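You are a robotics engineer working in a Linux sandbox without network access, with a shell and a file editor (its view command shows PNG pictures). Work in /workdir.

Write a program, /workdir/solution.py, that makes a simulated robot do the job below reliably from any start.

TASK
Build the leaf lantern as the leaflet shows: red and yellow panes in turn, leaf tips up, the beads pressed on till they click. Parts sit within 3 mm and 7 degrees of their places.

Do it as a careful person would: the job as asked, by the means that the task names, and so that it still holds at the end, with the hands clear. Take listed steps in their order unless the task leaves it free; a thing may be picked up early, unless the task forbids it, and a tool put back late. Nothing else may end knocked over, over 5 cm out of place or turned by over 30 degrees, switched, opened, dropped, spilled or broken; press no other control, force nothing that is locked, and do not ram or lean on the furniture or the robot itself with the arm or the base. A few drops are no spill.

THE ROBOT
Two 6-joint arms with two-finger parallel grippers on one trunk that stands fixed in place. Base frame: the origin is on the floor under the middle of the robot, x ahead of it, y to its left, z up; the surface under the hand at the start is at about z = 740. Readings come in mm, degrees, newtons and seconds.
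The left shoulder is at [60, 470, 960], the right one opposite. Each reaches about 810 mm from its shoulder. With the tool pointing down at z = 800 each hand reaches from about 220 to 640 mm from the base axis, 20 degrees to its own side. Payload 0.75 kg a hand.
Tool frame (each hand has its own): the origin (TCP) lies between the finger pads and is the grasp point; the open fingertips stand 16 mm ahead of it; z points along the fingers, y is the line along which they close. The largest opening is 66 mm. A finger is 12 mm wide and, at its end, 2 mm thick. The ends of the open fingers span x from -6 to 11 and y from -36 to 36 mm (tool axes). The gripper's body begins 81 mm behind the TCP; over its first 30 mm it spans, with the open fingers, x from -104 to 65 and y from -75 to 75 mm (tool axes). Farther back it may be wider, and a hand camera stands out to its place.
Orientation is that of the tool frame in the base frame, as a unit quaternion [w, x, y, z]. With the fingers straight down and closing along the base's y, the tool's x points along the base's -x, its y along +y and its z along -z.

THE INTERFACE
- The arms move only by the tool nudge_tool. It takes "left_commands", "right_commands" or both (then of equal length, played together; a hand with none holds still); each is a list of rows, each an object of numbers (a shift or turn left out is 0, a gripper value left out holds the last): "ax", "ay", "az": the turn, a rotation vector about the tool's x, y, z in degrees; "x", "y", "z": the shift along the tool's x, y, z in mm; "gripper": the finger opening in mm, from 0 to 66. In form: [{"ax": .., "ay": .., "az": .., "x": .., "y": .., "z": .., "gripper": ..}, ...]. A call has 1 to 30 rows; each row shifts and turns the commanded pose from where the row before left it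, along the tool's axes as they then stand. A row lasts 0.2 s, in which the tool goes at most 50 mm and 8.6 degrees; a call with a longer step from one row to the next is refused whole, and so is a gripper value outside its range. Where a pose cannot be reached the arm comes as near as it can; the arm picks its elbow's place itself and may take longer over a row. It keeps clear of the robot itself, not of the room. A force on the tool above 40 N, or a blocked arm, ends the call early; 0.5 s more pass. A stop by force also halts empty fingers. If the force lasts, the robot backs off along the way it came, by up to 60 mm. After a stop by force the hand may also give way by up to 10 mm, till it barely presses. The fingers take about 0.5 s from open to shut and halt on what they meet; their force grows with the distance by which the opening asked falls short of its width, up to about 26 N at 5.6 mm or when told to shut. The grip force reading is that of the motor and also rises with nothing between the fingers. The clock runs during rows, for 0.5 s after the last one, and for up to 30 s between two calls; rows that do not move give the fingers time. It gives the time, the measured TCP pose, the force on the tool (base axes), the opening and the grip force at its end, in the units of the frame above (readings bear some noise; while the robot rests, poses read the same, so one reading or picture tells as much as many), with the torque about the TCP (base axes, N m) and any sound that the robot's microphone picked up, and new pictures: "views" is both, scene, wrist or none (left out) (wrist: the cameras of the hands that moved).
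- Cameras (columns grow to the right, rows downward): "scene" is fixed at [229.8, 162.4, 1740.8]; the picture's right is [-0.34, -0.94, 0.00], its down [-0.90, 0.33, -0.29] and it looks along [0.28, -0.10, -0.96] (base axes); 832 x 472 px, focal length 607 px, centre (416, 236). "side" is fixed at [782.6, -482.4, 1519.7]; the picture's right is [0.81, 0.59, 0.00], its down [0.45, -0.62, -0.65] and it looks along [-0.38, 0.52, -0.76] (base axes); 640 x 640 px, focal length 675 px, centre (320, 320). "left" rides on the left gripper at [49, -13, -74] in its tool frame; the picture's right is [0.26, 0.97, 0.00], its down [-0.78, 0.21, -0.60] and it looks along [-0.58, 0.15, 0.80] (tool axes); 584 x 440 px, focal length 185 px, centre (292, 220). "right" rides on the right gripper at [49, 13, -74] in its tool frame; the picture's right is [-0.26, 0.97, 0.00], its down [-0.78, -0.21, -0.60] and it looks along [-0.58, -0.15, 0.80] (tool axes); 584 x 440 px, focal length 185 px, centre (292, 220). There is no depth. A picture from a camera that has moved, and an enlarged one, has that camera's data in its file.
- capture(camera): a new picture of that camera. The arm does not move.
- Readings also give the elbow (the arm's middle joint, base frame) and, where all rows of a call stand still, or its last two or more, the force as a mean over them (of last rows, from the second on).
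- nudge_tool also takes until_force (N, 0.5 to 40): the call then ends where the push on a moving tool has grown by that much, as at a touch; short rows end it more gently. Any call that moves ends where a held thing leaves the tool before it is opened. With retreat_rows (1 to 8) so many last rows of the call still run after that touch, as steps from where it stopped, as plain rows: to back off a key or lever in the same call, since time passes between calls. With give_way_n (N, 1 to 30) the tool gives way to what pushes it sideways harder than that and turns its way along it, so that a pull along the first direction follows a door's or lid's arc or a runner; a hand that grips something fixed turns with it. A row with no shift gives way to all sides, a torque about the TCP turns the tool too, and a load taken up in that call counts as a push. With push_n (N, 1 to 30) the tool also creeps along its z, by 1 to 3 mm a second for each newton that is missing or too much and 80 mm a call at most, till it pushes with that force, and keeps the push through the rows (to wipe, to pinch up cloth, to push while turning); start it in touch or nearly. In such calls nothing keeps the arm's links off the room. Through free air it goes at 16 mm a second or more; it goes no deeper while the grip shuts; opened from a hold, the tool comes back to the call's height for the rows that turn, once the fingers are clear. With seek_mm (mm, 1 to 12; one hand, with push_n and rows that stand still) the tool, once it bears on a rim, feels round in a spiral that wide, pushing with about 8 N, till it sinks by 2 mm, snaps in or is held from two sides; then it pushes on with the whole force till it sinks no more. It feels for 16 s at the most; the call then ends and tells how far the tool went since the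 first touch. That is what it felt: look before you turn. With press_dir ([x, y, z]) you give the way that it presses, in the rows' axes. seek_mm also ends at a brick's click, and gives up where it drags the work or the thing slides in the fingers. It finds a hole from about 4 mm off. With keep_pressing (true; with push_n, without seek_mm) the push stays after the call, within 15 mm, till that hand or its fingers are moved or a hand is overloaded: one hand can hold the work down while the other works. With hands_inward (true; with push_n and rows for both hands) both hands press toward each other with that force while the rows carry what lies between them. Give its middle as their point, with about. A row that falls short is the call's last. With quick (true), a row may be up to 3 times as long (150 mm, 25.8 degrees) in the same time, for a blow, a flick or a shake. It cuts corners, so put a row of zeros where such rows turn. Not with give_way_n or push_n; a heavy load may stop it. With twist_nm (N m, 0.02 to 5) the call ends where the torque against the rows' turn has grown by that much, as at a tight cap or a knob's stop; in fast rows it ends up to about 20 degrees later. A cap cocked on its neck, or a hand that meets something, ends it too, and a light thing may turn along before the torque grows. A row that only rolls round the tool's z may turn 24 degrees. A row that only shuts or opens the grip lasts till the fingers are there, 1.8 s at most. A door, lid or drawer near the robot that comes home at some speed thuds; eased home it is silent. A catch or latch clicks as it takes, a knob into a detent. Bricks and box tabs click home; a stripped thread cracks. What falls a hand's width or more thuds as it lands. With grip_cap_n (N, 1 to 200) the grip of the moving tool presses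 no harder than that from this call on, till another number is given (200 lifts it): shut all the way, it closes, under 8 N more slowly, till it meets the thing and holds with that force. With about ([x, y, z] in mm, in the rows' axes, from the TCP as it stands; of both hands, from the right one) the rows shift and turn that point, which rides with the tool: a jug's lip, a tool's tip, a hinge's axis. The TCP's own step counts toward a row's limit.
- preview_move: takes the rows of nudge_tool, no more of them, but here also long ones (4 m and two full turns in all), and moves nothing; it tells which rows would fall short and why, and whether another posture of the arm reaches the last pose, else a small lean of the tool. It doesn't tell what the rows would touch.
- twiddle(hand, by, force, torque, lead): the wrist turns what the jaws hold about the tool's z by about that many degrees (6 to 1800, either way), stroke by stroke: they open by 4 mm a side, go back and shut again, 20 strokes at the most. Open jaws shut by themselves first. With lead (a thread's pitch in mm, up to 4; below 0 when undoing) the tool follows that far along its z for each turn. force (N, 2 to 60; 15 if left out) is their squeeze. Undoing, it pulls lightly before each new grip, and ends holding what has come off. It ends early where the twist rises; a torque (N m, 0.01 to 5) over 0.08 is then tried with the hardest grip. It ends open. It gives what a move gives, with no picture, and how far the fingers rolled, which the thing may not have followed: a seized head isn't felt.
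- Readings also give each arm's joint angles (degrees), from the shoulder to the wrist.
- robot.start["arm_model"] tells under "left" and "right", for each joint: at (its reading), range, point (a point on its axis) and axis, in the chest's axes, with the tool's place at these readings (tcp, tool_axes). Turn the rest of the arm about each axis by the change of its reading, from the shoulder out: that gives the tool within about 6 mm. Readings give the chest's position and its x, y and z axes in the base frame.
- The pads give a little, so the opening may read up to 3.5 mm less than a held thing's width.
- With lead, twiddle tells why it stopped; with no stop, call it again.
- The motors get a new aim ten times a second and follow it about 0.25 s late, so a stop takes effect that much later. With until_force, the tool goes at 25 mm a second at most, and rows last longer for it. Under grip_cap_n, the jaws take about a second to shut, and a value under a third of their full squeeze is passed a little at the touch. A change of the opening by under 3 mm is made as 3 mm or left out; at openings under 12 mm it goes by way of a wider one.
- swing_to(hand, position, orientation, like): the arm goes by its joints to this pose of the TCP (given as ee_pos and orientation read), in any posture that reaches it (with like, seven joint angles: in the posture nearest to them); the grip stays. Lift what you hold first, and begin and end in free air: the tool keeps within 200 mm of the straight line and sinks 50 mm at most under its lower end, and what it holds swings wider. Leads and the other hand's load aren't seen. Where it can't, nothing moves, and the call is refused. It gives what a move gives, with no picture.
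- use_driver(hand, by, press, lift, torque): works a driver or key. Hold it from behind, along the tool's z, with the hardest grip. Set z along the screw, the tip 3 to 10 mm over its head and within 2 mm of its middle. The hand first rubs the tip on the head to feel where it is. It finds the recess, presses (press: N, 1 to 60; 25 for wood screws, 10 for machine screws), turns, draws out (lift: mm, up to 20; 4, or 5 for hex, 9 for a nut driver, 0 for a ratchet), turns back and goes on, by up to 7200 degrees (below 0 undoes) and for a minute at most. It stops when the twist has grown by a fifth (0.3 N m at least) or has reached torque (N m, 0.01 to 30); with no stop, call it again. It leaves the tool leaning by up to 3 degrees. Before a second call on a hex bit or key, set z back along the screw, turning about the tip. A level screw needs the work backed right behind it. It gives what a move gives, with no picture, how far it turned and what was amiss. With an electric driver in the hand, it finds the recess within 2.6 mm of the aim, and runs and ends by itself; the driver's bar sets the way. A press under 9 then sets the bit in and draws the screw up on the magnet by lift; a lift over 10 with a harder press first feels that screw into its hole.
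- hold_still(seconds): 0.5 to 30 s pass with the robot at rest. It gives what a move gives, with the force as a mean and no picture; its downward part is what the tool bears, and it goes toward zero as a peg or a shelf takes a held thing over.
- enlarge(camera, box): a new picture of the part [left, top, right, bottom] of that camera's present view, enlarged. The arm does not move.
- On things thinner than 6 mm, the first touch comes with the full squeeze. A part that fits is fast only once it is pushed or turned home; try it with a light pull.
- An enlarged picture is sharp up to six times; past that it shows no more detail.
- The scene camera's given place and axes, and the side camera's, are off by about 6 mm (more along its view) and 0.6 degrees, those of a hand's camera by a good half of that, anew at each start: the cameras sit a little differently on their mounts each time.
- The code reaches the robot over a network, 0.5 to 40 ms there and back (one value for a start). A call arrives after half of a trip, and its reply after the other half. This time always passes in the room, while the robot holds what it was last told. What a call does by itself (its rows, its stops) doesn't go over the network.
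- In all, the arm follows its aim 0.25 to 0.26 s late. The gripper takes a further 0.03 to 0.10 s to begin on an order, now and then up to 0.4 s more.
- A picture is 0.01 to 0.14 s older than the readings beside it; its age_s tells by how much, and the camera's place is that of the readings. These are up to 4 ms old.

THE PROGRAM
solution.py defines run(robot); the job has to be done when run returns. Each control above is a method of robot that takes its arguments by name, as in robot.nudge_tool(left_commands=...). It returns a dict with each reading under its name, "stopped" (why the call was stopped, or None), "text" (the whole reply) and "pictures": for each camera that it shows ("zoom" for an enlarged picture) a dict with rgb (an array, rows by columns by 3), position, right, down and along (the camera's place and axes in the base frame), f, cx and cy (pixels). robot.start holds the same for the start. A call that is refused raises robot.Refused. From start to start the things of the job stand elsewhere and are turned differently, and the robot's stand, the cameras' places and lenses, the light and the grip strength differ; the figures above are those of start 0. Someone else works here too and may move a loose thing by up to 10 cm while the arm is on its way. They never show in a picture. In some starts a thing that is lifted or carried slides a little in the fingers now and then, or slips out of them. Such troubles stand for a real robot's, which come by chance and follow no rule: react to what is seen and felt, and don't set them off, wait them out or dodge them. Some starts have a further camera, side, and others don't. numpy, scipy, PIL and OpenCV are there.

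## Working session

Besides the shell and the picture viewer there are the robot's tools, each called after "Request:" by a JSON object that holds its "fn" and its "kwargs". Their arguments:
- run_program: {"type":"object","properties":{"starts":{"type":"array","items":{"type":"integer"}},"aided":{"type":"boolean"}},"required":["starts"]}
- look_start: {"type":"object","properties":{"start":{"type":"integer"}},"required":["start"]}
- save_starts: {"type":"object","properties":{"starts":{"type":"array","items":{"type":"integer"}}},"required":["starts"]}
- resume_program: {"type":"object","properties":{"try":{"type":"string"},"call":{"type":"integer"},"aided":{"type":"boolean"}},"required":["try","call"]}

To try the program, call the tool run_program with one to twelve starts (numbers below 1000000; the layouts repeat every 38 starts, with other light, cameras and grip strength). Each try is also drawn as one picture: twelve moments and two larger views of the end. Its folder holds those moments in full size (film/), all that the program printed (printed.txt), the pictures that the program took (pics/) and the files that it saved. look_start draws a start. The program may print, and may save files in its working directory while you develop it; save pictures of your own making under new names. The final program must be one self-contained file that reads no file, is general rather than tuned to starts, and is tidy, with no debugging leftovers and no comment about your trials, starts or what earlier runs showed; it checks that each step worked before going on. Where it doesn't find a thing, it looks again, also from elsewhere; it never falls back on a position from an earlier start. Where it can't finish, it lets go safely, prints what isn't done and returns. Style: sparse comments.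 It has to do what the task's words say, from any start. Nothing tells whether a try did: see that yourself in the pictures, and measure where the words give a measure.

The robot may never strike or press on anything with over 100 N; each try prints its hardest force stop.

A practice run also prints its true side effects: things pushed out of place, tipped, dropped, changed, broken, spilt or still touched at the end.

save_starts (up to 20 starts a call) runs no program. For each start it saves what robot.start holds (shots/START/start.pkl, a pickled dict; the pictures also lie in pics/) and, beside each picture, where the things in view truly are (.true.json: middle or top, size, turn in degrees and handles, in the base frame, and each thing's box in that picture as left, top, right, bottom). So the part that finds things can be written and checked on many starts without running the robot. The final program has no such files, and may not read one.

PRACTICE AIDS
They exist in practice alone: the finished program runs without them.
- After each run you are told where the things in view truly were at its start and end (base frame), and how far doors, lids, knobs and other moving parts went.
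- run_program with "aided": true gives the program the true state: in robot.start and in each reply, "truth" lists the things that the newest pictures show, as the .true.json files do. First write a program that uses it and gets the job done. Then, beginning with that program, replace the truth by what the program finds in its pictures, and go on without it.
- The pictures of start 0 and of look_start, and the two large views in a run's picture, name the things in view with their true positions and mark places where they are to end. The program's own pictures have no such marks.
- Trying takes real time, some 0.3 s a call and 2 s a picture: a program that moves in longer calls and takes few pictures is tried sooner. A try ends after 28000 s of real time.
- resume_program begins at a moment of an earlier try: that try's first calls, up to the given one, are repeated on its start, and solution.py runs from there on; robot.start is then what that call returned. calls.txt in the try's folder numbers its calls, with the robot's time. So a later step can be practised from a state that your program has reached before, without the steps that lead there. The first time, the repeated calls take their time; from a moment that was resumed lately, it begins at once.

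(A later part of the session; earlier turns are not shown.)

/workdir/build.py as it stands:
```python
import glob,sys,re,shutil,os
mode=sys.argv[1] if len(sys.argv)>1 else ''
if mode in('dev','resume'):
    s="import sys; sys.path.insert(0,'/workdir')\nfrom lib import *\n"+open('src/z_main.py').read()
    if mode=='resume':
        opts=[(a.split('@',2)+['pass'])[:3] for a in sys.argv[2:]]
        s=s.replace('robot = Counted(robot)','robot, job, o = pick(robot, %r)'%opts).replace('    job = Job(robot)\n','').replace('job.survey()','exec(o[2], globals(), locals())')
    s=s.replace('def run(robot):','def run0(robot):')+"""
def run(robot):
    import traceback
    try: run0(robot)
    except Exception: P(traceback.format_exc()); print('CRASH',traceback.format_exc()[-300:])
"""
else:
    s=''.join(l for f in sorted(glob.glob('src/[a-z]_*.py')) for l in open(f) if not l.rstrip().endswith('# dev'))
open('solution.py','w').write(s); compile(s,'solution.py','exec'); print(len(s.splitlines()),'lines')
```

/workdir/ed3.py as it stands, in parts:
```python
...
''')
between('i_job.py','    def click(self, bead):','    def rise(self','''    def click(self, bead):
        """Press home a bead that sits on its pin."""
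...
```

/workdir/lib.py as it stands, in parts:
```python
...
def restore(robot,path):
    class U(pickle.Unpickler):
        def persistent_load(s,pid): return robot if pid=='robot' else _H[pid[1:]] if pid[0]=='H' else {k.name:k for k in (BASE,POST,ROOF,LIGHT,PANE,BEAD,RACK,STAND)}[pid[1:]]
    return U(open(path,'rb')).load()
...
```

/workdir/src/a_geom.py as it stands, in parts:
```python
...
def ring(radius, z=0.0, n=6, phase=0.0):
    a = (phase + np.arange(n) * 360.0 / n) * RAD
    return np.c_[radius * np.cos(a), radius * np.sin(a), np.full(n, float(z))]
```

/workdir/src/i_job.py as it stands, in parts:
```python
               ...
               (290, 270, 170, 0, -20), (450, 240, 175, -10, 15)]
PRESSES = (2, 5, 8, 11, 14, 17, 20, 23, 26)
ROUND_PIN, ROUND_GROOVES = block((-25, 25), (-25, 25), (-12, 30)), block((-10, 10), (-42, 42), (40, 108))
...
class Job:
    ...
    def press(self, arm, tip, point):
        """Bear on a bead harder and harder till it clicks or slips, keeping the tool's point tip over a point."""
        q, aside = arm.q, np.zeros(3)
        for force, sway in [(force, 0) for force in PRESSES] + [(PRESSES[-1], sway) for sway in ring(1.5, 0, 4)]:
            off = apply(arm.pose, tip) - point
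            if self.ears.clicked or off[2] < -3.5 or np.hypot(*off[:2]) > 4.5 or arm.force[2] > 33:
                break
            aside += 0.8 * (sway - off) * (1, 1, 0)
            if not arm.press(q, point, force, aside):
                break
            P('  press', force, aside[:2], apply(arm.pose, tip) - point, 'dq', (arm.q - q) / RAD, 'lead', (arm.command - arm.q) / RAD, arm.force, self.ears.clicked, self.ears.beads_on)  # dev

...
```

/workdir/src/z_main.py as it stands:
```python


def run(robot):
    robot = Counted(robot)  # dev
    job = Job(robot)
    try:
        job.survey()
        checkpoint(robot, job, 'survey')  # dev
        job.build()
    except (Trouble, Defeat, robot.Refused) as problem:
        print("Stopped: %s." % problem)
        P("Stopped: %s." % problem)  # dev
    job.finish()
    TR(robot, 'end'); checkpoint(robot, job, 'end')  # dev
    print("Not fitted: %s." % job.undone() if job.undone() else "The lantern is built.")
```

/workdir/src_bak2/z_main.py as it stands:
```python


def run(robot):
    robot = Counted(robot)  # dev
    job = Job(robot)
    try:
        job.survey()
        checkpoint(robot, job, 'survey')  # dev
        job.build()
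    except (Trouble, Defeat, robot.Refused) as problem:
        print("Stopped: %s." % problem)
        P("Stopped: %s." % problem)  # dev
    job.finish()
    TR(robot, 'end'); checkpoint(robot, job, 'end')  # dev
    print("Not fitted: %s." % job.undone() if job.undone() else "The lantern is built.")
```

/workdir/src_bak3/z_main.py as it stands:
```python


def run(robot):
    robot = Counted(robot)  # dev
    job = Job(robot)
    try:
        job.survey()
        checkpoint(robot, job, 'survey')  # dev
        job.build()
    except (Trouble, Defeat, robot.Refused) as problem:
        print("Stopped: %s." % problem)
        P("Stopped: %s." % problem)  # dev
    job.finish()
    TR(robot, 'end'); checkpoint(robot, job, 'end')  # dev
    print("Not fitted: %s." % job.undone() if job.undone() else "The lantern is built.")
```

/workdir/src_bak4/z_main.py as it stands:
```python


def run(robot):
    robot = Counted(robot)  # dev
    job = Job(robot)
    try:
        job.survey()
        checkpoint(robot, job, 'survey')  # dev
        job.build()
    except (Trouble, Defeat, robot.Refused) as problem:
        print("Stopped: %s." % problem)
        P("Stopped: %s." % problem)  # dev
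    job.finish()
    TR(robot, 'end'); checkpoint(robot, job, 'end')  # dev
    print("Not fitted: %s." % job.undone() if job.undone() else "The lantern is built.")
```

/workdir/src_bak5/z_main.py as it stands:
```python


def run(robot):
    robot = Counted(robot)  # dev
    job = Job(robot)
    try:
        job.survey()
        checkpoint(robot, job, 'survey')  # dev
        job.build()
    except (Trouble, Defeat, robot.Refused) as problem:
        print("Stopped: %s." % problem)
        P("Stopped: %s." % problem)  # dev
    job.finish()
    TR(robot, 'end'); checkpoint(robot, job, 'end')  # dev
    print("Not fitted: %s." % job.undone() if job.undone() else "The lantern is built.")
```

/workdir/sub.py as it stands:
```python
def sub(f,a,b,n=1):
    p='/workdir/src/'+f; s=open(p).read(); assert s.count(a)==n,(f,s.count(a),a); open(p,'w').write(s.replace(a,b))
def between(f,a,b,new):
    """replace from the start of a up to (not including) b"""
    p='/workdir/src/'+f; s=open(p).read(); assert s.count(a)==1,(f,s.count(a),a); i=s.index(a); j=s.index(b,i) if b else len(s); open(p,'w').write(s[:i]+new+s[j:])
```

```bash
cd /workdir && python3 build.py resume '028_start76@661@Job.press=lambda s,*a,_p=Job.press: None if sys._getframe(1).f_code.co_name=="fit" else _p(s,*a)
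job.build()
for b in job.bench.all(BEAD): job.rise(b)
for b in job.bench.all(BEAD)[:2]: job.failures.clear(); job.click(b)
raise Defeat("test")'
```

```text
21 lines
```

Request:
{"fn": "resume_program", "kwargs": {"try": "028_start76", "call": 661, "aided": true}}

```text
start 76: the program ran to its end; ended at 1499 s after 650 calls; force stops 0; side effects: none; picture: runs/032_start76/film.png
truly, at the start (base frame, mm): lantern base middle [532.0, 90.0, 763.0], turned -90.0 degrees; electric tea light middle [388.0, 157.0, 768.0], turned -38.0 degrees; grooved post middle [542.0, 370.0, 809.0], turned -90.0 degrees; grooved post middle [542.0, 315.0, 809.0], turned -90.0 degrees; grooved post middle [542.0, 260.0, 809.0], turned -90.0 degrees; grooved post middle [622.0, 370.0, 809.0], turned -90.0 degrees; grooved post middle [622.0, 315.0, 809.0], turned -90.0 degrees; grooved post middle [622.0, 260.0, 809.0], turned -90.0 degrees; red leaf pane middle [513.0, -55.0, 793.0], turned -90.0 degrees; yellow leaf pane middle [618.0, -55.0, 793.0], turned -90.0 degrees; red leaf pane middle [513.0, -140.0, 793.0], turned -90.0 degrees; yellow leaf pane middle [618.0, -140.0, 793.0], turned -90.0 degrees; red leaf pane middle [513.0, -225.0, 793.0], turned -90.0 degrees; yellow leaf pane middle [618.0, -225.0, 793.0], turned -90.0 degrees; lantern roof middle [394.0, 308.0, 764.0], turned 81.0 degrees; wooden bead middle [578.0, -216.0, 757.0], turned 69.0 degrees
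truly, at the end (base frame, mm): lantern base middle [531.0, 91.0, 763.0], turned -90.0 degrees; grooved post middle [584.0, 60.0, 824.0], turned -30.0 degrees; grooved post middle [530.0, 153.0, 824.0], turned -150.0 degrees; grooved post middle [477.0, 122.0, 824.0], turned -90.0 degrees; grooved post middle [530.0, 29.0, 824.0], turned -90.0 degrees; grooved post middle [477.0, 60.0, 824.0], turned -150.0 degrees; yellow leaf pane middle [504.0, 45.0, 822.0], turned -30.0 degrees; red leaf pane middle [476.0, 91.0, 822.0], turned -90.0 degrees; red leaf pane middle [557.0, 44.0, 822.0], turned -150.0 degrees; yellow leaf pane middle [504.0, 138.0, 822.0], turned -150.0 degrees; lantern roof middle [530.0, 91.0, 883.0], turned 150.0 degrees; wooden bead middle [477.0, 60.0, 882.0], turned 14.0 degrees; wooden bead middle [477.0, 122.0, 882.0], turned -106.0 degrees; wooden bead middle [584.0, 60.0, 882.0], turned 180.0 degrees; wooden bead middle [584.0, 122.0, 882.0], turned -73.0 degrees; wooden bead middle [530.0, 29.0, 882.0], turned -160.0 degrees
Stopped: test.
The lantern is built.
```

```bash
cd /workdir; cat > bl.sh <<'EOF'
grep -E '^(bead|click)|TROUBLE|!!|Stopped|hover|probe|press|rise|  over|Error' runs/$1/log.txt | sed 's/from.*\[(.take/ [take/' | grep -v "take.*fit" | sed -E 's/dq \[[^]]*\] lead \[[^]]*\]//; s/ +/ /g' | awk '/^bead/{f=1} f' | awk '/^ press/{last=$0; n++; next} {if(n){print last " (n=" n ")"; n=0} print} END{if(n)print last " (n=" n ")"}' | cut -c1-130
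EOF
sh bl.sh 032_start76
```

```text
bead 5 from [ 342.19 -176.98 16.17] 3.8 [('fit', 'l', ((0, 0, 7.9), 0, 45), 1)]
 hover [ 0.45 0.22 11.07 0.2 -0.13 0.49] 1.1
 probe [ 0.73 -0.65 1.86 -0.24 -0.14 0.14] [ 1.5 -0.5 3.1]
click left ((0, 0, 15.8), 0, 30)
 over [-0.38 0.28 4.46]
 press 26 [10.38 -6.11] [-0.83 1.3 0.95] [-4.88 4.1 24.88] False 0 (n=11)
 !! None heard: snap
 press 26 [ 9.85 -7.15] [-1.28 1.06 0.54] [-3.7 3.06 24.21] True 1 (n=1)
bead 0 from [372.24 9.77 12.81] 1.9 [('fit', 'l', ((0, 0, 7.9), 0, 15), 1)]
 hover [ 0.05 0.08 12.22 0.04 0.1 0.03] 0.2
 probe [ 0.24 -0.23 1.22 -0. 0.06 0.02] [ 9.1 -5.4 5.9]
click left ((0, 0, 15.8), 0, 30)
 over [0.11 0.5 4.96]
 press 26 [ 7.55 -6.68] [-1.31 1.2 0.77] [ 3.19 -0.97 28.19] False 1 (n=9)
 !! None heard: snap
 press 26 [ 9.8 -7.64] [-0.26 0.31 0.69] [ 2.66 -1.08 26.29] True 2 (n=1)
bead 4 from [ 638.47 -239.38 14.1 ] 2.4 [('fit', 'r', ((0, 0, 7.9), 0, 30), 1)]
 hover [-0.45 -0.54 12.65 0.72 0.07 0.16] 1.56
 probe [ 0.86 0.61 3.77 0.28 -0.21 0.16] [-4.4 -3.5 0. ]
click left ((0, 0, 15.8), 0, 30)
 over [0.07 0.03 6.38]
 press 23 [ 6.48 -3.93] [-1.41 1.48 0.97] [-0.19 -0.43 24.79] False 2 (n=8)
 !! None heard: snap
 press 26 [ 7.61 -5.11] [-1.45 1.32 0.37] [ 1.36 -1.38 28.4 ] True 3 (n=1)
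bead 3 from [ 566.68 -205.5 15.39] 2.1 [('fit', 'r', ((0, 0, 7.9), 0, 30), 1)]
 hover [-0.54 0.21 11.36 0.34 0.1 0.26] 1.29
 probe [-0.65 -1.07 1.16 0.29 -0.05 0.05] [-4.5 -7.1 3.6]
click left ((0, 0, 15.8), 0, 15)
 over [0.49 0.55 4.21]
 press 20 [ 1.82 -2.83] [-0.95 1.2 0.22] [ 3.32 -3.21 23.02] False 3 (n=7)
 !! None heard: snap
 press 23 [ 2.58 -3.8 ] [-0.89 0.74 -0.12] [ 3.42 -3.5 25.57] True 4 (n=1)
 TROUBLE the bead is not where it was
bead 1 from [453.99 -32.26 15.76] 1.9 [('fit', 'l', ((0, 0, 7.9), 0, 30), 1)]
 hover [ 0.31 -0.42 12.18 0.09 -0.49 0.04] 1.17
 probe [ 1.56 -2.6 8.68 -0.67 -0.83 -0.01] [ 0.1 -1.1 7.2]
 hover [-0.09 -0.29 12.45 0. 0.09 0.08] 0.68
 probe [-0.03 -0.7 1.54 -0.15 -0.09 -0.06] [ 1.5 -1.2 2.8]
click left ((0, 0, 15.8), 0, 15)
 over [-0.11 0.48 4.25]
 press 17 [4.14 2.37] [-0.64 0.96 0.28] [ 2.69 -2.98 19.71] False 4 (n=6)
 !! None heard: snap
 press 20 [4.65 1.6 ] [-0.49 1.04 -0.13] [ 2.71 -2.51 21.94] True 5 (n=1)
bead 2 from [376.59 10.94 21.16] 0.7 [('fit', 'l', ((0, 0, 7.9), 0, 0), 1)]
 hover [-0.18 0.52 11.62 -0.06 -0.06 0.05] 1.23
 probe [-0.57 0.82 1.19 -0.1 -0.15 0.06] [ 1.9 -0.9 3.9]
click left ((0, 0, 15.8), 0, 0)
 over [ 0.03 -0.58 4.34]
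 press 11 [-0.55 0.76] [ 0.02 -0.43 0.63] [ 3.21 -2.81 14.05] False 5 (n=4)
 !! None heard: snap
 press 14 [-0.57 1.1 ] [-0.45 0.91 -0.35] [ 3.63 -3.07 17. ] True 6 (n=1)
 rise 2 [-0.01 -0.06 -0.08] 0.62 80
 rise 3 [ 0.02 -0.03 -0.02] 0.63 80
 rise 5 [-0.16 -0.24 0.1 ] 0.57 82
 rise 0 [ 0.08 0.04 -0.08] 0.57 78
 rise 4 [ 0.3 0.33 -0.03] 0.6 80
 rise 1 [-0.12 -0.23 0.01] 0.58 80
click left ((0, 0, 15.8), 0, 0)
 over [-0.45 -0.38 4.37]
 press 26 [6.27 0.5 ] [-0.19 0.67 -0.72] [-5.3 3.36 22.84] False 6 (n=13)
click left ((0, 0, 15.8), 0, 15)
 over [ 0.31 -0.04 4.74]
 press 26 [ 4.99 -5.6 ] [-0.03 0.16 -0.01] [-0.93 0.59 28.43] False 6 (n=13)
Stopped: test.
```

```bash
cd /workdir && grep -A3 -B2 "regrip" runs/032_start76/log.txt | grep -E '^   T|press' | sed -E 's/pa@[^|]*\|//g' | cut -c1-260; python3 -c "
from lib import *
job=restore(None,'runs/028_start76/ck_0661.pkl')
for a in job.arms: print(a.side,a.cal.x[6:12]/RAD, np.sqrt(np.diag(a.cal.P))[6:12]/RAD, a.chain.wrist_in_tool)
job=restore(None,'runs/028_start52/ck_0652.pkl')
for a in job.arms: print(a.side,a.cal.x[6:12]/RAD, np.sqrt(np.diag(a.cal.P))[6:12]/RAD)
"
```

```text
  press 26 [ 9.85 -7.15] [-1.28  1.06  0.54] dq [-0.08 -0.14  0.53  0.12  0.12  0.01] lead [ 0.11  3.36  2.27 -0.45 -0.24 -0.1 ] [-3.7   3.06 24.21] True 1
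   T  base 531,91/-90/0 | be@329 r61 z125 t1 |    po@151 r63 z16 t1 | po@209 r63 z16 t0 | po@269 r62 z16 t1 | po@30 r61 z16 t1 | po@330 r61 z16 t1 | ro@180 r1 z119 t0
  press 26 [ 9.8  -7.64] [-0.26  0.31  0.69] dq [-0.09 -0.32  0.9   0.04 -0.41 -0.07] lead [ 0.14  3.55  1.78 -0.05  0.39  0.16] [ 2.66 -1.08 26.29] True 2
   T  base 531,91/-90/0 | be@30 r61 z125 t2 | be@330 r61 z125 t0 |    po@150 r62 z16 t0 | po@209 r63 z16 t0 | po@269 r62 z16 t0 | po@330 r61 z16 t0 | po@91 r62 z16 t0 | ro@180 r1 z119 t0
  press 26 [ 7.61 -5.11] [-1.45  1.32  0.37] dq [-0.1  -0.03  0.31  0.28  0.28 -0.14] lead [ 0.    3.24  2.28 -0.45  0.66  0.16] [ 1.36 -1.38 28.4 ] True 3
   T  base 530,91/-90/0 | be@269 r61 z125 t2 | be@30 r61 z125 t1 | be@330 r61 z125 t1 | bo@182 r24 z-9 t0 |    po@150 r62 z16 t1 | po@209 r62 z16 t1 | po@270 r62 z16 t1 | po@330 r61 z16 t1 | ro@135 r1 z119 t0
  press 23 [ 2.58 -3.8 ] [-0.89  0.74 -0.12] dq [-0.05 -0.21  0.61  0.11  0.02 -0.07] lead [ 0.15  2.28  1.59 -0.22  0.14  0.11] [ 3.42 -3.5  25.57] True 4
   T  base 530,91/-90/0 | be@210 r64 z125 t2 | be@270 r62 z125 t0 | be@30 r61 z126 t1 | be@329 r61 z126 t1 |    po@150 r62 z16 t1 | po@210 r62 z16 t1 | po@270 r62 z16 t0 | po@330 r61 z16 t1 | po@90 r62 z16 t0 | ro@180 r1 z118 t1
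  press 20 [4.65 1.6 ] [-0.49  1.04 -0.13] dq [-0.16 -0.06  0.39 -0.02  0.09  0.18] lead [-0.23  1.83  0.92 -0.13  0.54 -0.17] [ 2.71 -2.51 21.94] True 5
   T  base 530,91/-90/0 | be@210 r61 z125 t0 | be@270 r61 z126 t1 | be@31 r63 z125 t1 | be@332 r61 z125 t1 |     po@149 r62 z16 t1 | po@210 r61 z16 t0 | po@270 r61 z16 t1 | po@331 r62 z16 t1 | po@90 r63 z16 t1 | ro@90 r2 z119 t0
  press 14 [-0.57  1.1 ] [-0.45  0.91 -0.35] dq [-0.01 -0.05  0.32 -0.06 -0.08  0.  ] lead [-0.05  0.84  0.64 -0.07  0.06  0.03] [ 3.63 -3.07 17.  ] True 6
   T  base 530,91/-90/0 | be@149 r63 z125 t1 | be@209 r63 z125 t1 | be@270 r62 z125 t0 | be@30 r62 z125 t0 | be@330 r61 z125 t0 |     po@150 r62 z16 t1 | po@210 r62 z16 t1 | po@270 r62 z16 t0 | po@330 r62 z16 t0 | po@90 r62 z16 t0 | ro@0 r0 z119 t0
  press 26 [6.06 2.38] [-0.27  0.85 -0.72] dq [-0.24 -0.36  0.8   0.08 -0.77  0.11] lead [-0.21  2.8   0.59 -0.36 -0.07  0.04] [-1.2  -0.05 26.63] False 6
  press 26 [6.27 0.5 ] [-0.19  0.67 -0.72] dq [-0.24 -0.35  0.77  0.09 -0.79  0.11] lead [-0.09  2.81  0.58 -0.33 -0.38  0.04] [-5.3   3.36 22.84] False 6
   T  base 531,91/-90/0 | be@149 r63 z125 t1 | be@209 r63 z125 t0 | be@269 r62 z125 t0 | be@30 r61 z125 t0 | be@330 r61 z125 t0 |     po@149 r63 z16 t1 | po@209 r63 z16 t0 | po@269 r62 z16 t0 | po@330 r61 z16 t0 | po@90 r62 z16 t0 | ro@0 r0 z119 t0
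  press 26 [ 4.96 -4.27] [-0.03  0.16 -0.11] dq [-0.02 -0.29  0.73  0.08 -0.58 -0.02] lead [ 0.08  3.13  0.9  -0.26  0.9   0.18] [ 1.22 -1.   29.98] False 6
  press 26 [ 4.99 -5.6 ] [-0.03  0.16 -0.01] dq [-0.02 -0.3   0.73  0.08 -0.58 -0.02] lead [ 0.17  3.18  0.88 -0.24  0.65  0.18] [-0.93  0.59 28.43] False 6
   T  base 531,91/-90/0 | be@150 r62 z125 t0 | be@209 r63 z125 t1 | be@269 r62 z125 t0 | be@30 r61 z125 t0 | be@330 r61 z125 t0 | be@91 r62 z125 t0 | bo@182 r25 z-9 t0 |    po@150 r62 z16 t0 | po@209 r63 z16 t0 | po@269 r62 z16 t0 | po@330 r61 z16 t0 | ro@180 
left [ 0.    0.   -0.03 -0.11 -0.    0.  ] [0.   0.01 0.05 0.14 0.13 0.  ] [  -0.16    0.01 -199.72]
right [ 0.    0.02 -0.11 -0.13 -0.06  0.  ] [0.   0.02 0.06 0.11 0.1  0.  ] [  -0.08    0.03 -199.72]
left [ 0.   -0.    0.    0.01  0.01  0.  ] [0.   0.01 0.06 0.12 0.11 0.  ]
right [ 0.   -0.01 -0.01 -0.11  0.05  0.  ] [0.   0.01 0.06 0.12 0.11 0.  ]
```

```bash
cd /workdir && grep "press " runs/032_start76/log.txt | sed -n '1,12p;23,31p' | sed -E 's/ +/ /g' | cut -c1-175; grep -n "STIFFNESS" src/*.py
```

```text
 press 2 [-0.17 0.52] [ 0.21 -0.65 2.65] dq [ 0. 0.02 0. -0. -0.01 -0. ] lead [-0.03 -0.96 0.6 -0.06 -0.13 -0.03] [ 0.74 -0.86 3.95] False 0
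 press 5 [-0.35 1.04] [-1.78 0.68 2.53] dq [ 0. -0.07 -0.02 -0. 0.77 -0.01] lead [-0.06 -0.47 0.94 -0.09 -0.31 -0.01] [-2.58 2.51 6.9 ] False 0
 press 8 [1.08 0.5 ] [-2.62 1.06 1.96] dq [-0.04 0.05 -0.28 0.17 1.29 0.02] lead [-0.05 -0.08 1.47 -0.29 -0.78 -0.04] [-4.85 3.47 7.23] False 0
 press 11 [ 3.18 -0.35] [-0.59 1.05 1.15] dq [-0.16 0.08 -0.01 0.29 0.49 -0.14] lead [ 0.03 0.44 1.46 -0.46 -0.17 0.12] [ 4.01 -2.82 14.29] False 0
 press 14 [ 3.65 -1.19] [-0.78 1.39 1.14] dq [-0.14 -0.07 0.3 0.19 0.31 -0.13] lead [ 0.05 1.08 1.44 -0.4 0.22 0.07] [ 3.96 -3.3 17.13] False 0
 press 17 [ 4.27 -2.3 ] [-1.28 1.2 1.25] dq [-0.1 -0.15 0.4 0.17 0.29 -0.05] lead [ 0.06 1.65 1.62 -0.41 0.37 -0.01] [ 3.3 -2.26 19.46] False 0
 press 20 [ 5.29 -3.26] [-1.27 1.31 1.15] dq [-0.09 -0.14 0.41 0.11 0.3 0.09] lead [ 0.07 2.16 1.89 -0.38 0.42 -0.15] [ 2.47 -1.34 22.19] False 0
 press 23 [ 6.31 -4.31] [-1.22 1.28 1.06] dq [-0.09 -0.18 0.51 0.1 0.18 0.07] lead [ 0.09 2.71 2.07 -0.39 0.59 -0.13] [ 5.93 -4.45 26.98] False 0
 press 26 [ 7.29 -5.33] [-1.31 1.19 0.95] dq [-0.13 -0.18 0.54 0.3 0.15 -0.14] lead [ 0.15 3.22 2.31 -0.62 0.67 0.07] [ 0.05 0.46 27.3 ] False 0
 press 26 [ 9.54 -6.28] [-1.05 1.29 0.95] dq [-0.12 -0.19 0.57 0.18 0.07 -0.12] lead [ 0.11 3.37 2.24 -0.52 0.04 0.04] [ 1.02 -0.3 27.57] False 0
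 press 26 [10.38 -6.11] [-0.83 1.3 0.95] dq [-0.11 -0.15 0.5 0.12 0.09 0. ] lead [ 0.05 3.36 2.3 -0.46 -0.14 -0.09] [-4.88 4.1 24.88] False 0
 press 26 [ 9.85 -7.15] [-1.28 1.06 0.54] dq [-0.08 -0.14 0.53 0.12 0.12 0.01] lead [ 0.11 3.36 2.27 -0.45 -0.24 -0.1 ] [-3.7 3.06 24.21] True 1
 press 2 [0.03 0.34] [-0.56 -0.1 2.56] dq [ 0.02 0.01 -0.08 -0.03 0.28 0.01] lead [-0.02 -0.71 0.48 -0.09 -0.47 0.03] [-4.01 3.83 3.93] False 2
 press 5 [0.48 0.42] [-1.19 -0.06 2.18] dq [-0.06 0.03 -0.09 0.4 0.44 -0.14] lead [ 0.03 -0.3 0.78 -0.52 -0.23 0.18] [-0.37 0.69 6.62] False 2
 press 8 [1.44 0.47] [-0.83 0.74 1.46] dq [-0.03 0.03 0.02 -0. 0.37 -0.06] lead [-0.06 0.16 0.96 -0.13 0.11 0.11] [ 1.62 -1.65 10.63] False 2
 press 11 [ 2.1 -0.12] [-1.09 0.86 1.05] dq [-0.04 0.03 0.09 0.09 0.37 -0.02] lead [-0.05 0.63 1.17 -0.23 0.33 0.05] [ 2.05 -1.62 15.16] False 2
 press 14 [ 2.98 -0.81] [-1.17 1.13 1.05] dq [-0.05 -0. 0.13 0.07 0.4 -0.07] lead [-0.05 1.15 1.41 -0.22 0.46 0.1 ] [ 3.97 -4.06 17.06] False 2
 press 17 [ 3.91 -1.71] [-1.83 1.52 1.16] dq [-0.07 -0.01 0.05 0.2 0.74 -0.15] lead [-0.03 1.66 1.76 -0.35 0.22 0.18] [-1.08 0.74 19.18] False 2
 press 20 [ 5.38 -2.93] [-1.37 1.25 0.97] dq [-0.1 -0.02 0.17 0.28 0.43 -0.14] lead [-0.01 2.2 1.9 -0.44 0.46 0.17] [ 0.95 -1.48 23.36] False 2
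 press 23 [ 6.48 -3.93] [-1.41 1.48 0.97] dq [-0.1 -0.02 0.14 0.24 0.52 -0.12] lead [-0. 2.7 2.19 -0.41 0.41 0.15] [-0.19 -0.43 24.79] False 2
 press 26 [ 7.61 -5.11] [-1.45 1.32 0.37] dq [-0.1 -0.03 0.31 0.28 0.28 -0.14] lead [ 0. 3.24 2.28 -0.45 0.66 0.16] [ 1.36 -1.38 28.4 ] True 3
src/c_arm.py:228:    STIFFNESS = np.array([43, 265, 227, 78, 37, 10.4]) * 1000
src/c_arm.py:406:        give = J.T / self.STIFFNESS[:, None]
```

```bash
cd /workdir && python3 - <<'EOF'
from sub import *
sub('c_arm.py','[43, 265, 227, 78, 37, 10.4]','[43, 265, 227, 100, 100, 10]')
sub('i_job.py','PRESSES = (2, 5, 8, 11, 14, 17, 20, 23, 26)','PRESSES = range(2, 33, 3)')
sub('i_job.py','arm.force[2] > 33','arm.force[2] > 35')
sub('i_job.py','[(PRESSES[-1], sway) for sway in ring(1.5, 0, 4)]','[(PRESSES[-2], sway) for sway in ring(1.5, 0, 4)]')
EOF
rm -rf src_bak6; cp -r src src_bak6; python3 build.py dev
```

```text
22 lines
```

Request:
{"fn": "run_program", "kwargs": {"starts": [80,121,84,123,86,92,93,94], "aided": true}}

```text
start 80: the program ran to its end; ended at 1223 s after 1033 calls; force stops 0; side effects: none; picture: runs/033_start80/film.png
truly, at the start (base frame, mm): lantern base middle [482.0, 90.0, 763.0], turned -90.0 degrees; electric tea light middle [312.0, 194.0, 768.0], turned -86.0 degrees; grooved post middle [492.0, 370.0, 809.0], turned -90.0 degrees; grooved post middle [492.0, 315.0, 809.0], turned -90.0 degrees; grooved post middle [492.0, 260.0, 809.0], turned -90.0 degrees; grooved post middle [572.0, 370.0, 809.0], turned -90.0 degrees; grooved post middle [572.0, 315.0, 809.0], turned -90.0 degrees; grooved post middle [572.0, 260.0, 809.0], turned -90.0 degrees; red leaf pane middle [463.0, -55.0, 793.0], turned -90.0 degrees;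 yellow leaf pane middle [568.0, -55.0, 793.0], turned -90.0 degrees; red leaf pane middle [463.0, -140.0, 793.0], turned -90.0 degrees; yellow leaf pane middle [568.0, -140.0, 793.0], turned -90.0 degrees; red leaf pane middle [463.0, -225.0, 793.0], turned -90.0 degrees; yellow leaf pane middle [568.0, -225.0, 793.0], turned -90.0 degrees; lantern roof middle [377.0, 310.0, 764.0], turned -90.0 degrees; wooden bead middle [358.0, -69.0, 757.0], turned 126.0 degrees
truly, at the end (base frame, mm): lantern base middle [482.0, 90.0, 763.0], turned -90.0 degrees; electric tea light middle [483.0, 90.0, 791.0], turned -86.0 degrees; grooved post middle [482.0, 152.0, 824.0], turned -150.0 degrees; grooved post middle [428.0, 59.0, 824.0], turned -150.0 degrees; grooved post middle [429.0, 121.0, 824.0], turned -90.0 degrees; grooved post middle [536.0, 59.0, 824.0], turned -150.0 degrees; grooved post middle [536.0, 121.0, 824.0], turned -90.0 degrees; grooved post middle [482.0, 28.0, 824.0], turned -92.0 degrees; red leaf pane middle [509.0, 136.0, 822.0], turned 150.0 degrees; yellow leaf pane middle [456.0, 137.0, 822.0], turned -150.0 degrees; red leaf pane middle [429.0, 90.0, 822.0], turned -90.0 degrees; yellow leaf pane middle [455.0, 44.0, 822.0], turned -30.0 degrees; red leaf pane middle [509.0, 44.0, 822.0], turned -150.0 degrees; yellow leaf pane middle [536.0, 90.0, 822.0], turned -90.0 degrees; lantern roof middle [482.0, 90.0, 884.0], turned -90.0 degrees; wooden bead middle [536.0, 59.0, 882.0], turned 143.0 degrees
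The lantern is built.

start 121: the program ran to its end; ended at 1032 s after 732 calls; force stops 0; side effects: none; picture: runs/033_start121/film.png
truly, at the start (base frame, mm): lantern base middle [482.0, 90.0, 763.0], turned -90.0 degrees; electric tea light middle [341.0, 177.0, 768.0], turned -138.0 degrees; grooved post middle [492.0, 370.0, 809.0], turned -90.0 degrees; grooved post middle [492.0, 315.0, 809.0], turned -90.0 degrees; grooved post middle [492.0, 260.0, 809.0], turned -90.0 degrees; grooved post middle [572.0, 370.0, 809.0], turned -90.0 degrees; grooved post middle [572.0, 315.0, 809.0], turned -90.0 degrees; grooved post middle [572.0, 260.0, 809.0], turned -90.0 degrees; red leaf pane middle [463.0, -55.0, 793.0], turned -90.0 degrees; yellow leaf pane middle [568.0, -55.0, 793.0], turned -90.0 degrees; red leaf pane middle [463.0, -140.0, 793.0], turned -90.0 degrees; yellow leaf pane middle [568.0, -140.0, 793.0], turned -90.0 degrees; red leaf pane middle [463.0, -225.0, 793.0], turned -90.0 degrees; yellow leaf pane middle [568.0, -225.0, 793.0], turned -90.0 degrees; lantern roof middle [330.0, 343.0, 764.0], turned -89.0 degrees; wooden bead middle [323.0, -315.0, 748.0], turned 18.0 degrees
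truly, at the end (base frame, mm): lantern base middle [482.0, 89.0, 763.0], turned -90.0 degrees; electric tea light middle [483.0, 89.0, 791.0], turned -139.0 degrees; grooved post middle [482.0, 151.0, 824.0], turned -150.0 degrees; grooved post middle [429.0, 58.0, 824.0], turned -150.0 degrees; grooved post middle [429.0, 120.0, 824.0], turned -90.0 degrees; grooved post middle [536.0, 59.0, 824.0], turned -148.0 degrees; grooved post middle [536.0, 120.0, 824.0], turned -91.0 degrees; grooved post middle [483.0, 28.0, 824.0], turned -90.0 degrees; red leaf pane middle [536.0, 89.0, 822.0], turned -91.0 degrees; yellow leaf pane middle [578.0, -124.0, 776.0], turned -179.0 degrees; red leaf pane middle [456.0, 43.0, 822.0], turned -30.0 degrees; yellow leaf pane middle [509.0, 136.0, 822.0], turned -30.0 degrees; red leaf pane middle [456.0, 136.0, 822.0], turned -150.0 degrees; yellow leaf pane middle [509.0, 43.0, 822.0], turned -150.0 degrees; lantern roof middle [330.0, 343.0, 764.0], turned -89.0 degrees; wooden bead middle [323.0, -315.0, 748.0], turned 18.0 degrees
Stopped: a pane was not found.
Not fitted: 1 x pane, 1 x roof, 6 x bead.

start 84: the program ran to its end; ended at 1139 s after 1015 calls; force stops 0; side effects: none; picture: runs/033_start84/film.png
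truly, at the start (base frame, mm): lantern base middle [532.0, -10.0, 763.0], turned -90.0 degrees; electric tea light middle [388.0, -106.0, 768.0], turned -16.0 degrees; grooved post middle [542.0, 270.0, 809.0], turned -90.0 degrees; grooved post middle [542.0, 215.0, 809.0], turned -90.0 degrees; grooved post middle [542.0, 160.0, 809.0], turned -90.0 degrees; grooved post middle [622.0, 270.0, 809.0], turned -90.0 degrees; grooved post middle [622.0, 215.0, 809.0], turned -90.0 degrees; grooved post middle [622.0, 160.0, 809.0], turned -90.0 degrees; red leaf pane middle [513.0, -155.0, 793.0], turned -90.0 degrees; yellow leaf pane middle [618.0, -155.0, 793.0], turned -90.0 degrees; red leaf pane middle [513.0, -240.0, 793.0], turned -90.0 degrees; yellow leaf pane middle [618.0, -240.0, 793.0], turned -90.0 degrees; red leaf pane middle [513.0, -325.0, 793.0], turned -90.0 degrees; yellow leaf pane middle [618.0, -325.0, 793.0], turned -90.0 degrees; lantern roof middle [397.0, 226.0, 764.0], turned -18.0 degrees; wooden bead middle [589.0, -228.0, 757.0], turned 91.0 degrees
truly, at the end (base frame, mm): lantern base middle [531.0, -9.0, 763.0], turned -89.0 degrees; electric tea light middle [530.0, -8.0, 791.0], turned 0.0 degrees; grooved post middle [532.0, -70.0, 824.0], turned 30.0 degrees; grooved post middle [477.0, 22.0, 824.0], turned -89.0 degrees; grooved post middle [585.0, -39.0, 824.0], turned 90.0 degrees; grooved post middle [584.0, 23.0, 824.0], turned -89.0 degrees; grooved post middle [478.0, -40.0, 824.0], turned -30.0 degrees; grooved post middle [530.0, 54.0, 824.0], turned -149.0 degrees; red leaf pane middle [585.0, -8.0, 822.0], turned -89.0 degrees; yellow leaf pane middle [557.0, 38.0, 822.0], turned -30.0 degrees; red leaf pane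 middle [504.0, 37.0, 822.0], turned -150.0 degrees; yellow leaf pane middle [477.0, -9.0, 822.0], turned -89.0 degrees; red leaf pane middle [504.0, -55.0, 822.0], turned -29.0 degrees; yellow leaf pane middle [559.0, -54.0, 822.0], turned -150.0 degrees; lantern roof middle [531.0, -8.0, 884.0], turned 91.0 degrees; wooden bead middle [477.0, 22.0, 882.0], turned 167.0 degrees
The lantern is built.

start 123: the program ran to its end; ended at 1072 s after 944 calls; force stops 0; side effects: none; picture: runs/033_start123/film.png
truly, at the start (base frame, mm): lantern base middle [432.0, 40.0, 763.0], turned -90.0 degrees; electric tea light middle [282.0, 116.0, 768.0], turned 119.0 degrees; grooved post middle [442.0, 320.0, 809.0], turned -90.0 degrees; grooved post middle [442.0, 265.0, 809.0], turned -90.0 degrees; grooved post middle [442.0, 210.0, 809.0], turned -90.0 degrees; grooved post middle [522.0, 320.0, 809.0], turned -90.0 degrees; grooved post middle [522.0, 265.0, 809.0], turned -90.0 degrees; grooved post middle [522.0, 210.0, 809.0], turned -90.0 degrees; red leaf pane middle [413.0, -105.0, 793.0], turned -90.0 degrees; yellow leaf pane middle [518.0, -105.0, 793.0], turned -90.0 degrees; red leaf pane middle [413.0, -190.0, 793.0], turned -90.0 degrees; yellow leaf pane middle [518.0, -190.0, 793.0], turned -90.0 degrees; red leaf pane middle [413.0, -275.0, 793.0], turned -90.0 degrees; yellow leaf pane middle [518.0, -275.0, 793.0], turned -90.0 degrees; lantern roof middle [327.0, 260.0, 764.0], turned -90.0 degrees; wooden bead middle [457.0, -169.0, 757.0], turned -44.0 degrees
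truly, at the end (base frame, mm): lantern base middle [432.0, 40.0, 763.0], turned -90.0 degrees; electric tea light middle [433.0, 40.0, 791.0], turned 134.0 degrees; grooved post middle [379.0, 8.0, 824.0], turned -150.0 degrees; grooved post middle [378.0, 70.0, 824.0], turned -90.0 degrees; grooved post middle [433.0, -23.0, 824.0], turned -90.0 degrees; grooved post middle [486.0, 9.0, 824.0], turned -150.0 degrees; grooved post middle [432.0, 101.0, 824.0], turned -150.0 degrees; grooved post middle [486.0, 71.0, 824.0], turned -90.0 degrees; red leaf pane middle [459.0, 86.0, 822.0], turned -30.0 degrees; yellow leaf pane middle [406.0, 86.0, 822.0], turned -150.0 degrees; red leaf pane middle [379.0, 39.0, 822.0], turned -90.0 degrees; yellow leaf pane middle [406.0, -8.0, 822.0], turned -30.0 degrees; red leaf pane middle [459.0, -7.0, 822.0], turned 30.0 degrees; yellow leaf pane middle [486.0, 39.0, 822.0], turned -90.0 degrees; lantern roof middle [432.0, 39.0, 883.0], turned -89.0 degrees; wooden bead middle [379.0, 8.0, 882.0], turned -120.0 degrees
The lantern is built.

start 86: the program ran to its end; ended at 1207 s after 1053 calls; force stops 0; side effects: none; picture: runs/033_start86/film.png
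truly, at the start (base frame, mm): lantern base middle [482.0, 140.0, 763.0], turned -90.0 degrees; electric tea light middle [315.0, 89.0, 768.0], turned 75.0 degrees; grooved post middle [492.0, 420.0, 809.0], turned -90.0 degrees; grooved post middle [492.0, 365.0, 809.0], turned -90.0 degrees; grooved post middle [492.0, 310.0, 809.0], turned -90.0 degrees; grooved post middle [572.0, 420.0, 809.0], turned -90.0 degrees; grooved post middle [572.0, 365.0, 809.0], turned -90.0 degrees; grooved post middle [572.0, 310.0, 809.0], turned -90.0 degrees; red leaf pane middle [463.0, -5.0, 793.0], turned -90.0 degrees; yellow leaf pane middle [568.0, -5.0, 793.0], turned -90.0 degrees; red leaf pane middle [463.0, -90.0, 793.0], turned -90.0 degrees; yellow leaf pane middle [568.0, -90.0, 793.0], turned -90.0 degrees; red leaf pane middle [463.0, -175.0, 793.0], turned -90.0 degrees; yellow leaf pane middle [568.0, -175.0, 793.0], turned -90.0 degrees; lantern roof middle [391.0, 358.0, 764.0], turned -90.0 degrees; wooden bead middle [303.0, -21.0, 757.0], turned 45.0 degrees
truly, at the end (base frame, mm): lantern base middle [482.0, 140.0, 763.0], turned -90.0 degrees; electric tea light middle [482.0, 140.0, 791.0], turned 90.0 degrees; grooved post middle [536.0, 171.0, 824.0], turned -90.0 degrees; grooved post middle [428.0, 171.0, 824.0], turned -88.0 degrees; grooved post middle [428.0, 109.0, 824.0], turned -150.0 degrees; grooved post middle [536.0, 110.0, 824.0], turned -150.0 degrees; grooved post middle [482.0, 203.0, 824.0], turned -150.0 degrees; grooved post middle [482.0, 78.0, 824.0], turned -90.0 degrees; red leaf pane middle [536.0, 141.0, 822.0], turned -90.0 degrees; yellow leaf pane middle [429.0, 140.0, 822.0], turned -90.0 degrees; red leaf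 pane middle [454.0, 187.0, 822.0], turned -150.0 degrees; yellow leaf pane middle [508.0, 187.0, 822.0], turned -30.0 degrees; red leaf pane middle [456.0, 94.0, 822.0], turned -30.0 degrees; yellow leaf pane middle [509.0, 94.0, 822.0], turned -150.0 degrees; lantern roof middle [482.0, 141.0, 883.0], turned -90.0 degrees; wooden bead middle [482.0, 78.0, 882.0], turned 74.0 degrees
The lantern is built.

start 92: the program ran to its end; ended at 1164 s after 995 calls; force stops 0; side effects: none; picture: runs/033_start92/film.png
truly, at the start (base frame, mm): lantern base middle [532.0, 40.0, 763.0], turned -90.0 degrees; electric tea light middle [547.0, 163.0, 768.0], turned -98.0 degrees; grooved post middle [542.0, 320.0, 809.0], turned -90.0 degrees; grooved post middle [542.0, 265.0, 809.0], turned -90.0 degrees; grooved post middle [542.0, 210.0, 809.0], turned -90.0 degrees; grooved post middle [622.0, 320.0, 809.0], turned -90.0 degrees; grooved post middle [622.0, 265.0, 809.0], turned -90.0 degrees; grooved post middle [622.0, 210.0, 809.0], turned -90.0 degrees; red leaf pane middle [513.0, -105.0, 793.0], turned -90.0 degrees; yellow leaf pane middle [618.0, -105.0, 793.0], turned -90.0 degrees; red leaf pane middle [513.0, -190.0, 793.0], turned -90.0 degrees; yellow leaf pane middle [618.0, -190.0, 793.0], turned -90.0 degrees; red leaf pane middle [513.0, -275.0, 793.0], turned -90.0 degrees; yellow leaf pane middle [618.0, -275.0, 793.0], turned -90.0 degrees; lantern roof middle [427.0, 260.0, 764.0], turned -90.0 degrees; wooden bead middle [349.0, -144.0, 757.0], turned 58.0 degrees
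truly, at the end (base frame, mm): lantern base middle [531.0, 40.0, 763.0], turned -90.0 degrees; electric tea light middle [532.0, 39.0, 791.0], turned 142.0 degrees; grooved post middle [585.0, 9.0, 824.0], turned -30.0 degrees; grooved post middle [478.0, 9.0, 824.0], turned -151.0 degrees; grooved post middle [532.0, 102.0, 824.0], turned -150.0 degrees; grooved post middle [585.0, 71.0, 824.0], turned -91.0 degrees; grooved post middle [531.0, -22.0, 824.0], turned -90.0 degrees; grooved post middle [478.0, 71.0, 824.0], turned -91.0 degrees; red leaf pane middle [559.0, 86.0, 822.0], turned -30.0 degrees; yellow leaf pane middle [505.0, -7.0, 822.0], turned -30.0 degrees; red leaf pane middle [478.0, 40.0, 822.0], turned -90.0 degrees; yellow leaf pane middle [505.0, 87.0, 822.0], turned -150.0 degrees; red leaf pane middle [559.0, -7.0, 822.0], turned -150.0 degrees; yellow leaf pane middle [586.0, 39.0, 822.0], turned -90.0 degrees; lantern roof middle [532.0, 40.0, 883.0], turned 30.0 degrees; wooden bead middle [585.0, 71.0, 882.0], turned 73.0 degrees
The lantern is built.

start 93: the program ran to its end; ended at 1167 s after 1026 calls; force stops 0; side effects: none; picture: runs/033_start93/film.png
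truly, at the start (base frame, mm): lantern base middle [482.0, 90.0, 763.0], turned -90.0 degrees; electric tea light middle [316.0, 47.0, 768.0], turned -154.0 degrees; grooved post middle [492.0, 370.0, 809.0], turned -90.0 degrees; grooved post middle [492.0, 315.0, 809.0], turned -90.0 degrees; grooved post middle [492.0, 260.0, 809.0], turned -90.0 degrees; grooved post middle [572.0, 370.0, 809.0], turned -90.0 degrees; grooved post middle [572.0, 315.0, 809.0], turned -90.0 degrees; grooved post middle [572.0, 260.0, 809.0], turned -90.0 degrees; red leaf pane middle [463.0, -55.0, 793.0], turned -90.0 degrees; yellow leaf pane middle [568.0, -55.0, 793.0], turned -90.0 degrees; red leaf pane middle [463.0, -140.0, 793.0], turned -90.0 degrees; yellow leaf pane middle [568.0, -140.0, 793.0], turned -90.0 degrees; red leaf pane middle [463.0, -225.0, 793.0], turned -90.0 degrees; yellow leaf pane middle [568.0, -225.0, 793.0], turned -90.0 degrees; lantern roof middle [356.0, 304.0, 764.0], turned -149.0 degrees; wooden bead middle [604.0, -226.0, 757.0], turned 164.0 degrees
truly, at the end (base frame, mm): lantern base middle [483.0, 89.0, 763.0], turned -90.0 degrees; electric tea light middle [483.0, 89.0, 791.0], turned -139.0 degrees; grooved post middle [483.0, 152.0, 824.0], turned -150.0 degrees; grooved post middle [429.0, 59.0, 824.0], turned -150.0 degrees; grooved post middle [429.0, 121.0, 824.0], turned -90.0 degrees; grooved post middle [536.0, 58.0, 824.0], turned -150.0 degrees; grooved post middle [537.0, 121.0, 824.0], turned -90.0 degrees; grooved post middle [483.0, 27.0, 824.0], turned -88.0 degrees; red leaf pane middle [510.0, 136.0, 822.0], turned 150.0 degrees; yellow leaf pane middle [456.0, 136.0, 822.0], turned -150.0 degrees; red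 leaf pane middle [429.0, 89.0, 822.0], turned -90.0 degrees; yellow leaf pane middle [456.0, 43.0, 822.0], turned -30.0 degrees; red leaf pane middle [510.0, 43.0, 822.0], turned -150.0 degrees; yellow leaf pane middle [537.0, 90.0, 822.0], turned -90.0 degrees; lantern roof middle [483.0, 90.0, 883.0], turned 90.0 degrees; wooden bead middle [429.0, 59.0, 882.0], turned -123.0 degrees
The lantern is built.

start 94: the program ran to its end; ended at 1086 s after 924 calls; force stops 0; side effects: none; picture: runs/033_start94/film.png
truly, at the start (base frame, mm): lantern base middle [482.0, 40.0, 763.0], turned -90.0 degrees; electric tea light middle [326.0, 3.0, 768.0], turned -76.0 degrees; grooved post middle [492.0, 320.0, 809.0], turned -90.0 degrees; grooved post middle [492.0, 265.0, 809.0], turned -90.0 degrees; grooved post middle [492.0, 210.0, 809.0], turned -90.0 degrees; grooved post middle [572.0, 320.0, 809.0], turned -90.0 degrees; grooved post middle [572.0, 265.0, 809.0], turned -90.0 degrees; grooved post middle [572.0, 210.0, 809.0], turned -90.0 degrees; red leaf pane middle [463.0, -105.0, 793.0], turned -90.0 degrees; yellow leaf pane middle [568.0, -105.0, 793.0], turned -90.0 degrees; red leaf pane middle [463.0, -190.0, 793.0], turned -90.0 degrees; yellow leaf pane middle [568.0, -190.0, 793.0], turned -90.0 degrees; red leaf pane middle [463.0, -275.0, 793.0], turned -90.0 degrees; yellow leaf pane middle [568.0, -275.0, 793.0], turned -90.0 degrees; lantern roof middle [367.0, 291.0, 764.0], turned 83.0 degrees; wooden bead middle [513.0, -158.0, 757.0], turned -166.0 degrees
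truly, at the end (base frame, mm): lantern base middle [482.0, 40.0, 763.0], turned -90.0 degrees; electric tea light middle [482.0, 39.0, 791.0], turned -60.0 degrees; grooved post middle [536.0, 9.0, 824.0], turned -31.0 degrees; grooved post middle [482.0, 102.0, 824.0], turned -150.0 degrees; grooved post middle [536.0, 71.0, 824.0], turned -90.0 degrees; grooved post middle [482.0, -22.0, 824.0], turned -90.0 degrees; grooved post middle [428.0, 9.0, 824.0], turned -150.0 degrees; grooved post middle [428.0, 71.0, 824.0], turned -90.0 degrees; red leaf pane middle [509.0, 87.0, 822.0], turned -30.0 degrees; yellow leaf pane middle [455.0, 87.0, 822.0], turned -151.0 degrees; red leaf pane middle [508.0, -7.0, 822.0], turned -150.0 degrees; yellow leaf pane middle [454.0, -6.0, 822.0], turned -30.0 degrees; red leaf pane middle [428.0, 40.0, 822.0], turned 90.0 degrees; yellow leaf pane middle [536.0, 41.0, 822.0], turned -89.0 degrees; lantern roof middle [482.0, 40.0, 883.0], turned 150.0 degrees; wooden bead middle [482.0, -22.0, 882.0], turned -132.0 degrees
The lantern is built.
```

```bash
cd /workdir; for r in runs/033_*; do echo == $r; grep -E 'TROUBLE|!!|Stopped|search|SHORT|SLID|^click|rise|Error' $r/log.txt | grep -v 'heard: snap$' | cut -c1-140 | uniq -c; done; grep -B75 -m1 TROUBLE runs/033_start121/log.txt | grep -v '^    #' | cut -c1-200 | tail -32
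```

```text
== runs/033_start121
      1   !! stopped in row 5 (right hand): the held thing left the tool; the commanded pose is now the measured one stopped in row 5 (right hand): 
      1   TROUBLE the pane slipped out of the fingers
     13   search pane ['pane']
      1 Stopped: a pane was not found.
== runs/033_start123
== runs/033_start80
      1   !! stopped in row 6 (right hand): the held thing left the tool; the commanded pose is now the measured one stopped in row 6 (right hand): 
      1   TROUBLE the bead slipped out of the fingers
      1   search bead []
== runs/033_start84
      1   SHORT [-0.5  -0.65 22.83 -0.72 -1.21 -0.04]
      1   TROUBLE the left arm was stopped
      1 click left ((0, 0, 15.8), 0, 42)
== runs/033_start86
      2 click left ((0, 0, 15.8), 0, 15)
      1 click left ((0, 0, 15.8), 0, 0)
== runs/033_start92
      1   TROUBLE the bead is not where it was
      1   search bead []
== runs/033_start93
== runs/033_start94
      1   search bead []
pane 1 from [ 449.98 -215.02   18.57] 4.8 [('fit', 'r', ((0, -14, 74), 90, 52), 1)]
  lantern [-0.03  0.45  0.2  -0.02 -0.01 -0.52] 0.54 627 True
  watch [0.27 0.42 0.43 0.   0.01 0.29] 0.67 643
  hold pane [ 0.21 -0.08  0.85 -0.08 -0.02  0.01] 0.67 0.66 380 3
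   T  base 482,89/-90/0 | pa@0 r54 z29 t0 | pa@119 r53 z143 t0 | pa@241 r53 z29 t0 | pa@300 r53 z29 t0 | pa@60 r54 z29 t0 | po@150 r61 z16 t0 | po@210 r61 z16 t0 | po@271 r62 z16 t0 | po@30 r62 z16 t0
  lantern [-0.02  0.03  0.25 -0.01 -0.   -0.21] 0.55 672 True
  watch [ 0.35  0.35  0.34 -0.   -0.01  0.49] 0.65 626
  hold pane [ 0.11 -0.05  0.46  0.   -0.01  0.01] 0.66 0.66 378 3
   T  base 482,89/-90/0 | pa@0 r54 z29 t0 | pa@118 r52 z129 t0 | pa@241 r53 z29 t0 | pa@300 r53 z29 t0 | pa@60 r54 z29 t0 | po@150 r61 z16 t0 | po@210 r61 z16 t0 | po@271 r62 z16 t0 | po@30 r62 z16 t0
  hover [-0.58  0.31 93.26  0.27  0.34  0.18] 1.46
  probe [ 0.02 -0.51 81.82 -0.07  0.1   0.05] [0.7 1.3 1.2]
  lantern [ 0.55 -0.16  0.09  0.01 -0.    0.31] 0.59 758 True
  watch [-0.24  0.12  0.07  0.03 -0.02  0.33] 0.61 566
  hold pane [-0.56 -0.03 -0.35 -0.12  0.05  0.16] 0.67 0.67 279 3
   T  base 482,89/-90/0 | pa@0 r54 z29 t0 | pa@119 r53 z110 t0 | pa@241 r53 z29 t0 | pa@300 r53 z29 t0 | pa@60 r53 z29 t0 | po@150 r61 z16 t0 | po@210 r61 z16 t0 | po@271 r62 z16 t0 | po@30 r62 z16 t0
  seen [ 0.32 -0.48 81.83 -0.03  0.21 -0.35]
  home [-0.64  0.75 38.93  0.11  0.06  0.29] [0.7 2.1 0.9] 40
  watch [-0.27  0.25  0.06 -0.    0.01  0.25] 0.65 456
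  check [-0.61  1.29  1.46  0.98  0.66 -0.23] 0.86 0.89 96
   T  base 482,89/-90/0 | pa@0 r54 z29 t0 | pa@119 r54 z29 t0 | pa@241 r53 z29 t0 | pa@300 r53 z29 t0 | pa@60 r54 z29 t0 | po@150 r61 z16 t0 | po@210 r61 z16 t0 | po@271 r62 z16 t0 | po@30 r62 z16 t0 
checkpoint 553 pane 1 cpu 72 {'swi': (2, 0.88), 'nud': (339, 2.17), 'cap': (114, 0.67), 'enl': (98, 0.64)}
pane 2 from [555.36 -44.58   0.02] 5.7 [('take', 'r', ((0, -14, 74), 90, 42), 0), ('fit', 'r', ((0, -14, 74), 90, 42), 0)]
  locate pane [-0.23 -0.15  0.06 -0.23  0.13  0.1 ] 0.55 339 True
  locate pane [-0.09 -0.09  0.11 -0.11  0.05 -0.03] 0.56 343 True
  grip right 2.0 0.64 [-0.48 -0.16  0.3   0.22 -0.05  0.39]
  draw [  0.05   0.18 -13.53  -0.38   0.16  -0.01] 0
  draw [-1.02 -0.34 -7.73 -0.28  0.16  0.2 ] 0
  draw [-0.24  0.35 -0.01 -0.11  0.12  0.24] 0
  hold pane [-0.03  0.21 -0.27 -0.14 -0.16  0.01] 0.6 0.6 259 2
pane 2 from [555.53 -45.21  21.49] 4.0 [('fit', 'r', ((0, -14, 74), 90, 42), 1)]
  !! stopped in row 5 (right hand): the held thing left the tool; the commanded pose is now the measured one stopped in row 5 (right hand): the held thing left the tool; the commanded pose is now the 
  TROUBLE the pane slipped out of the fingers
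```

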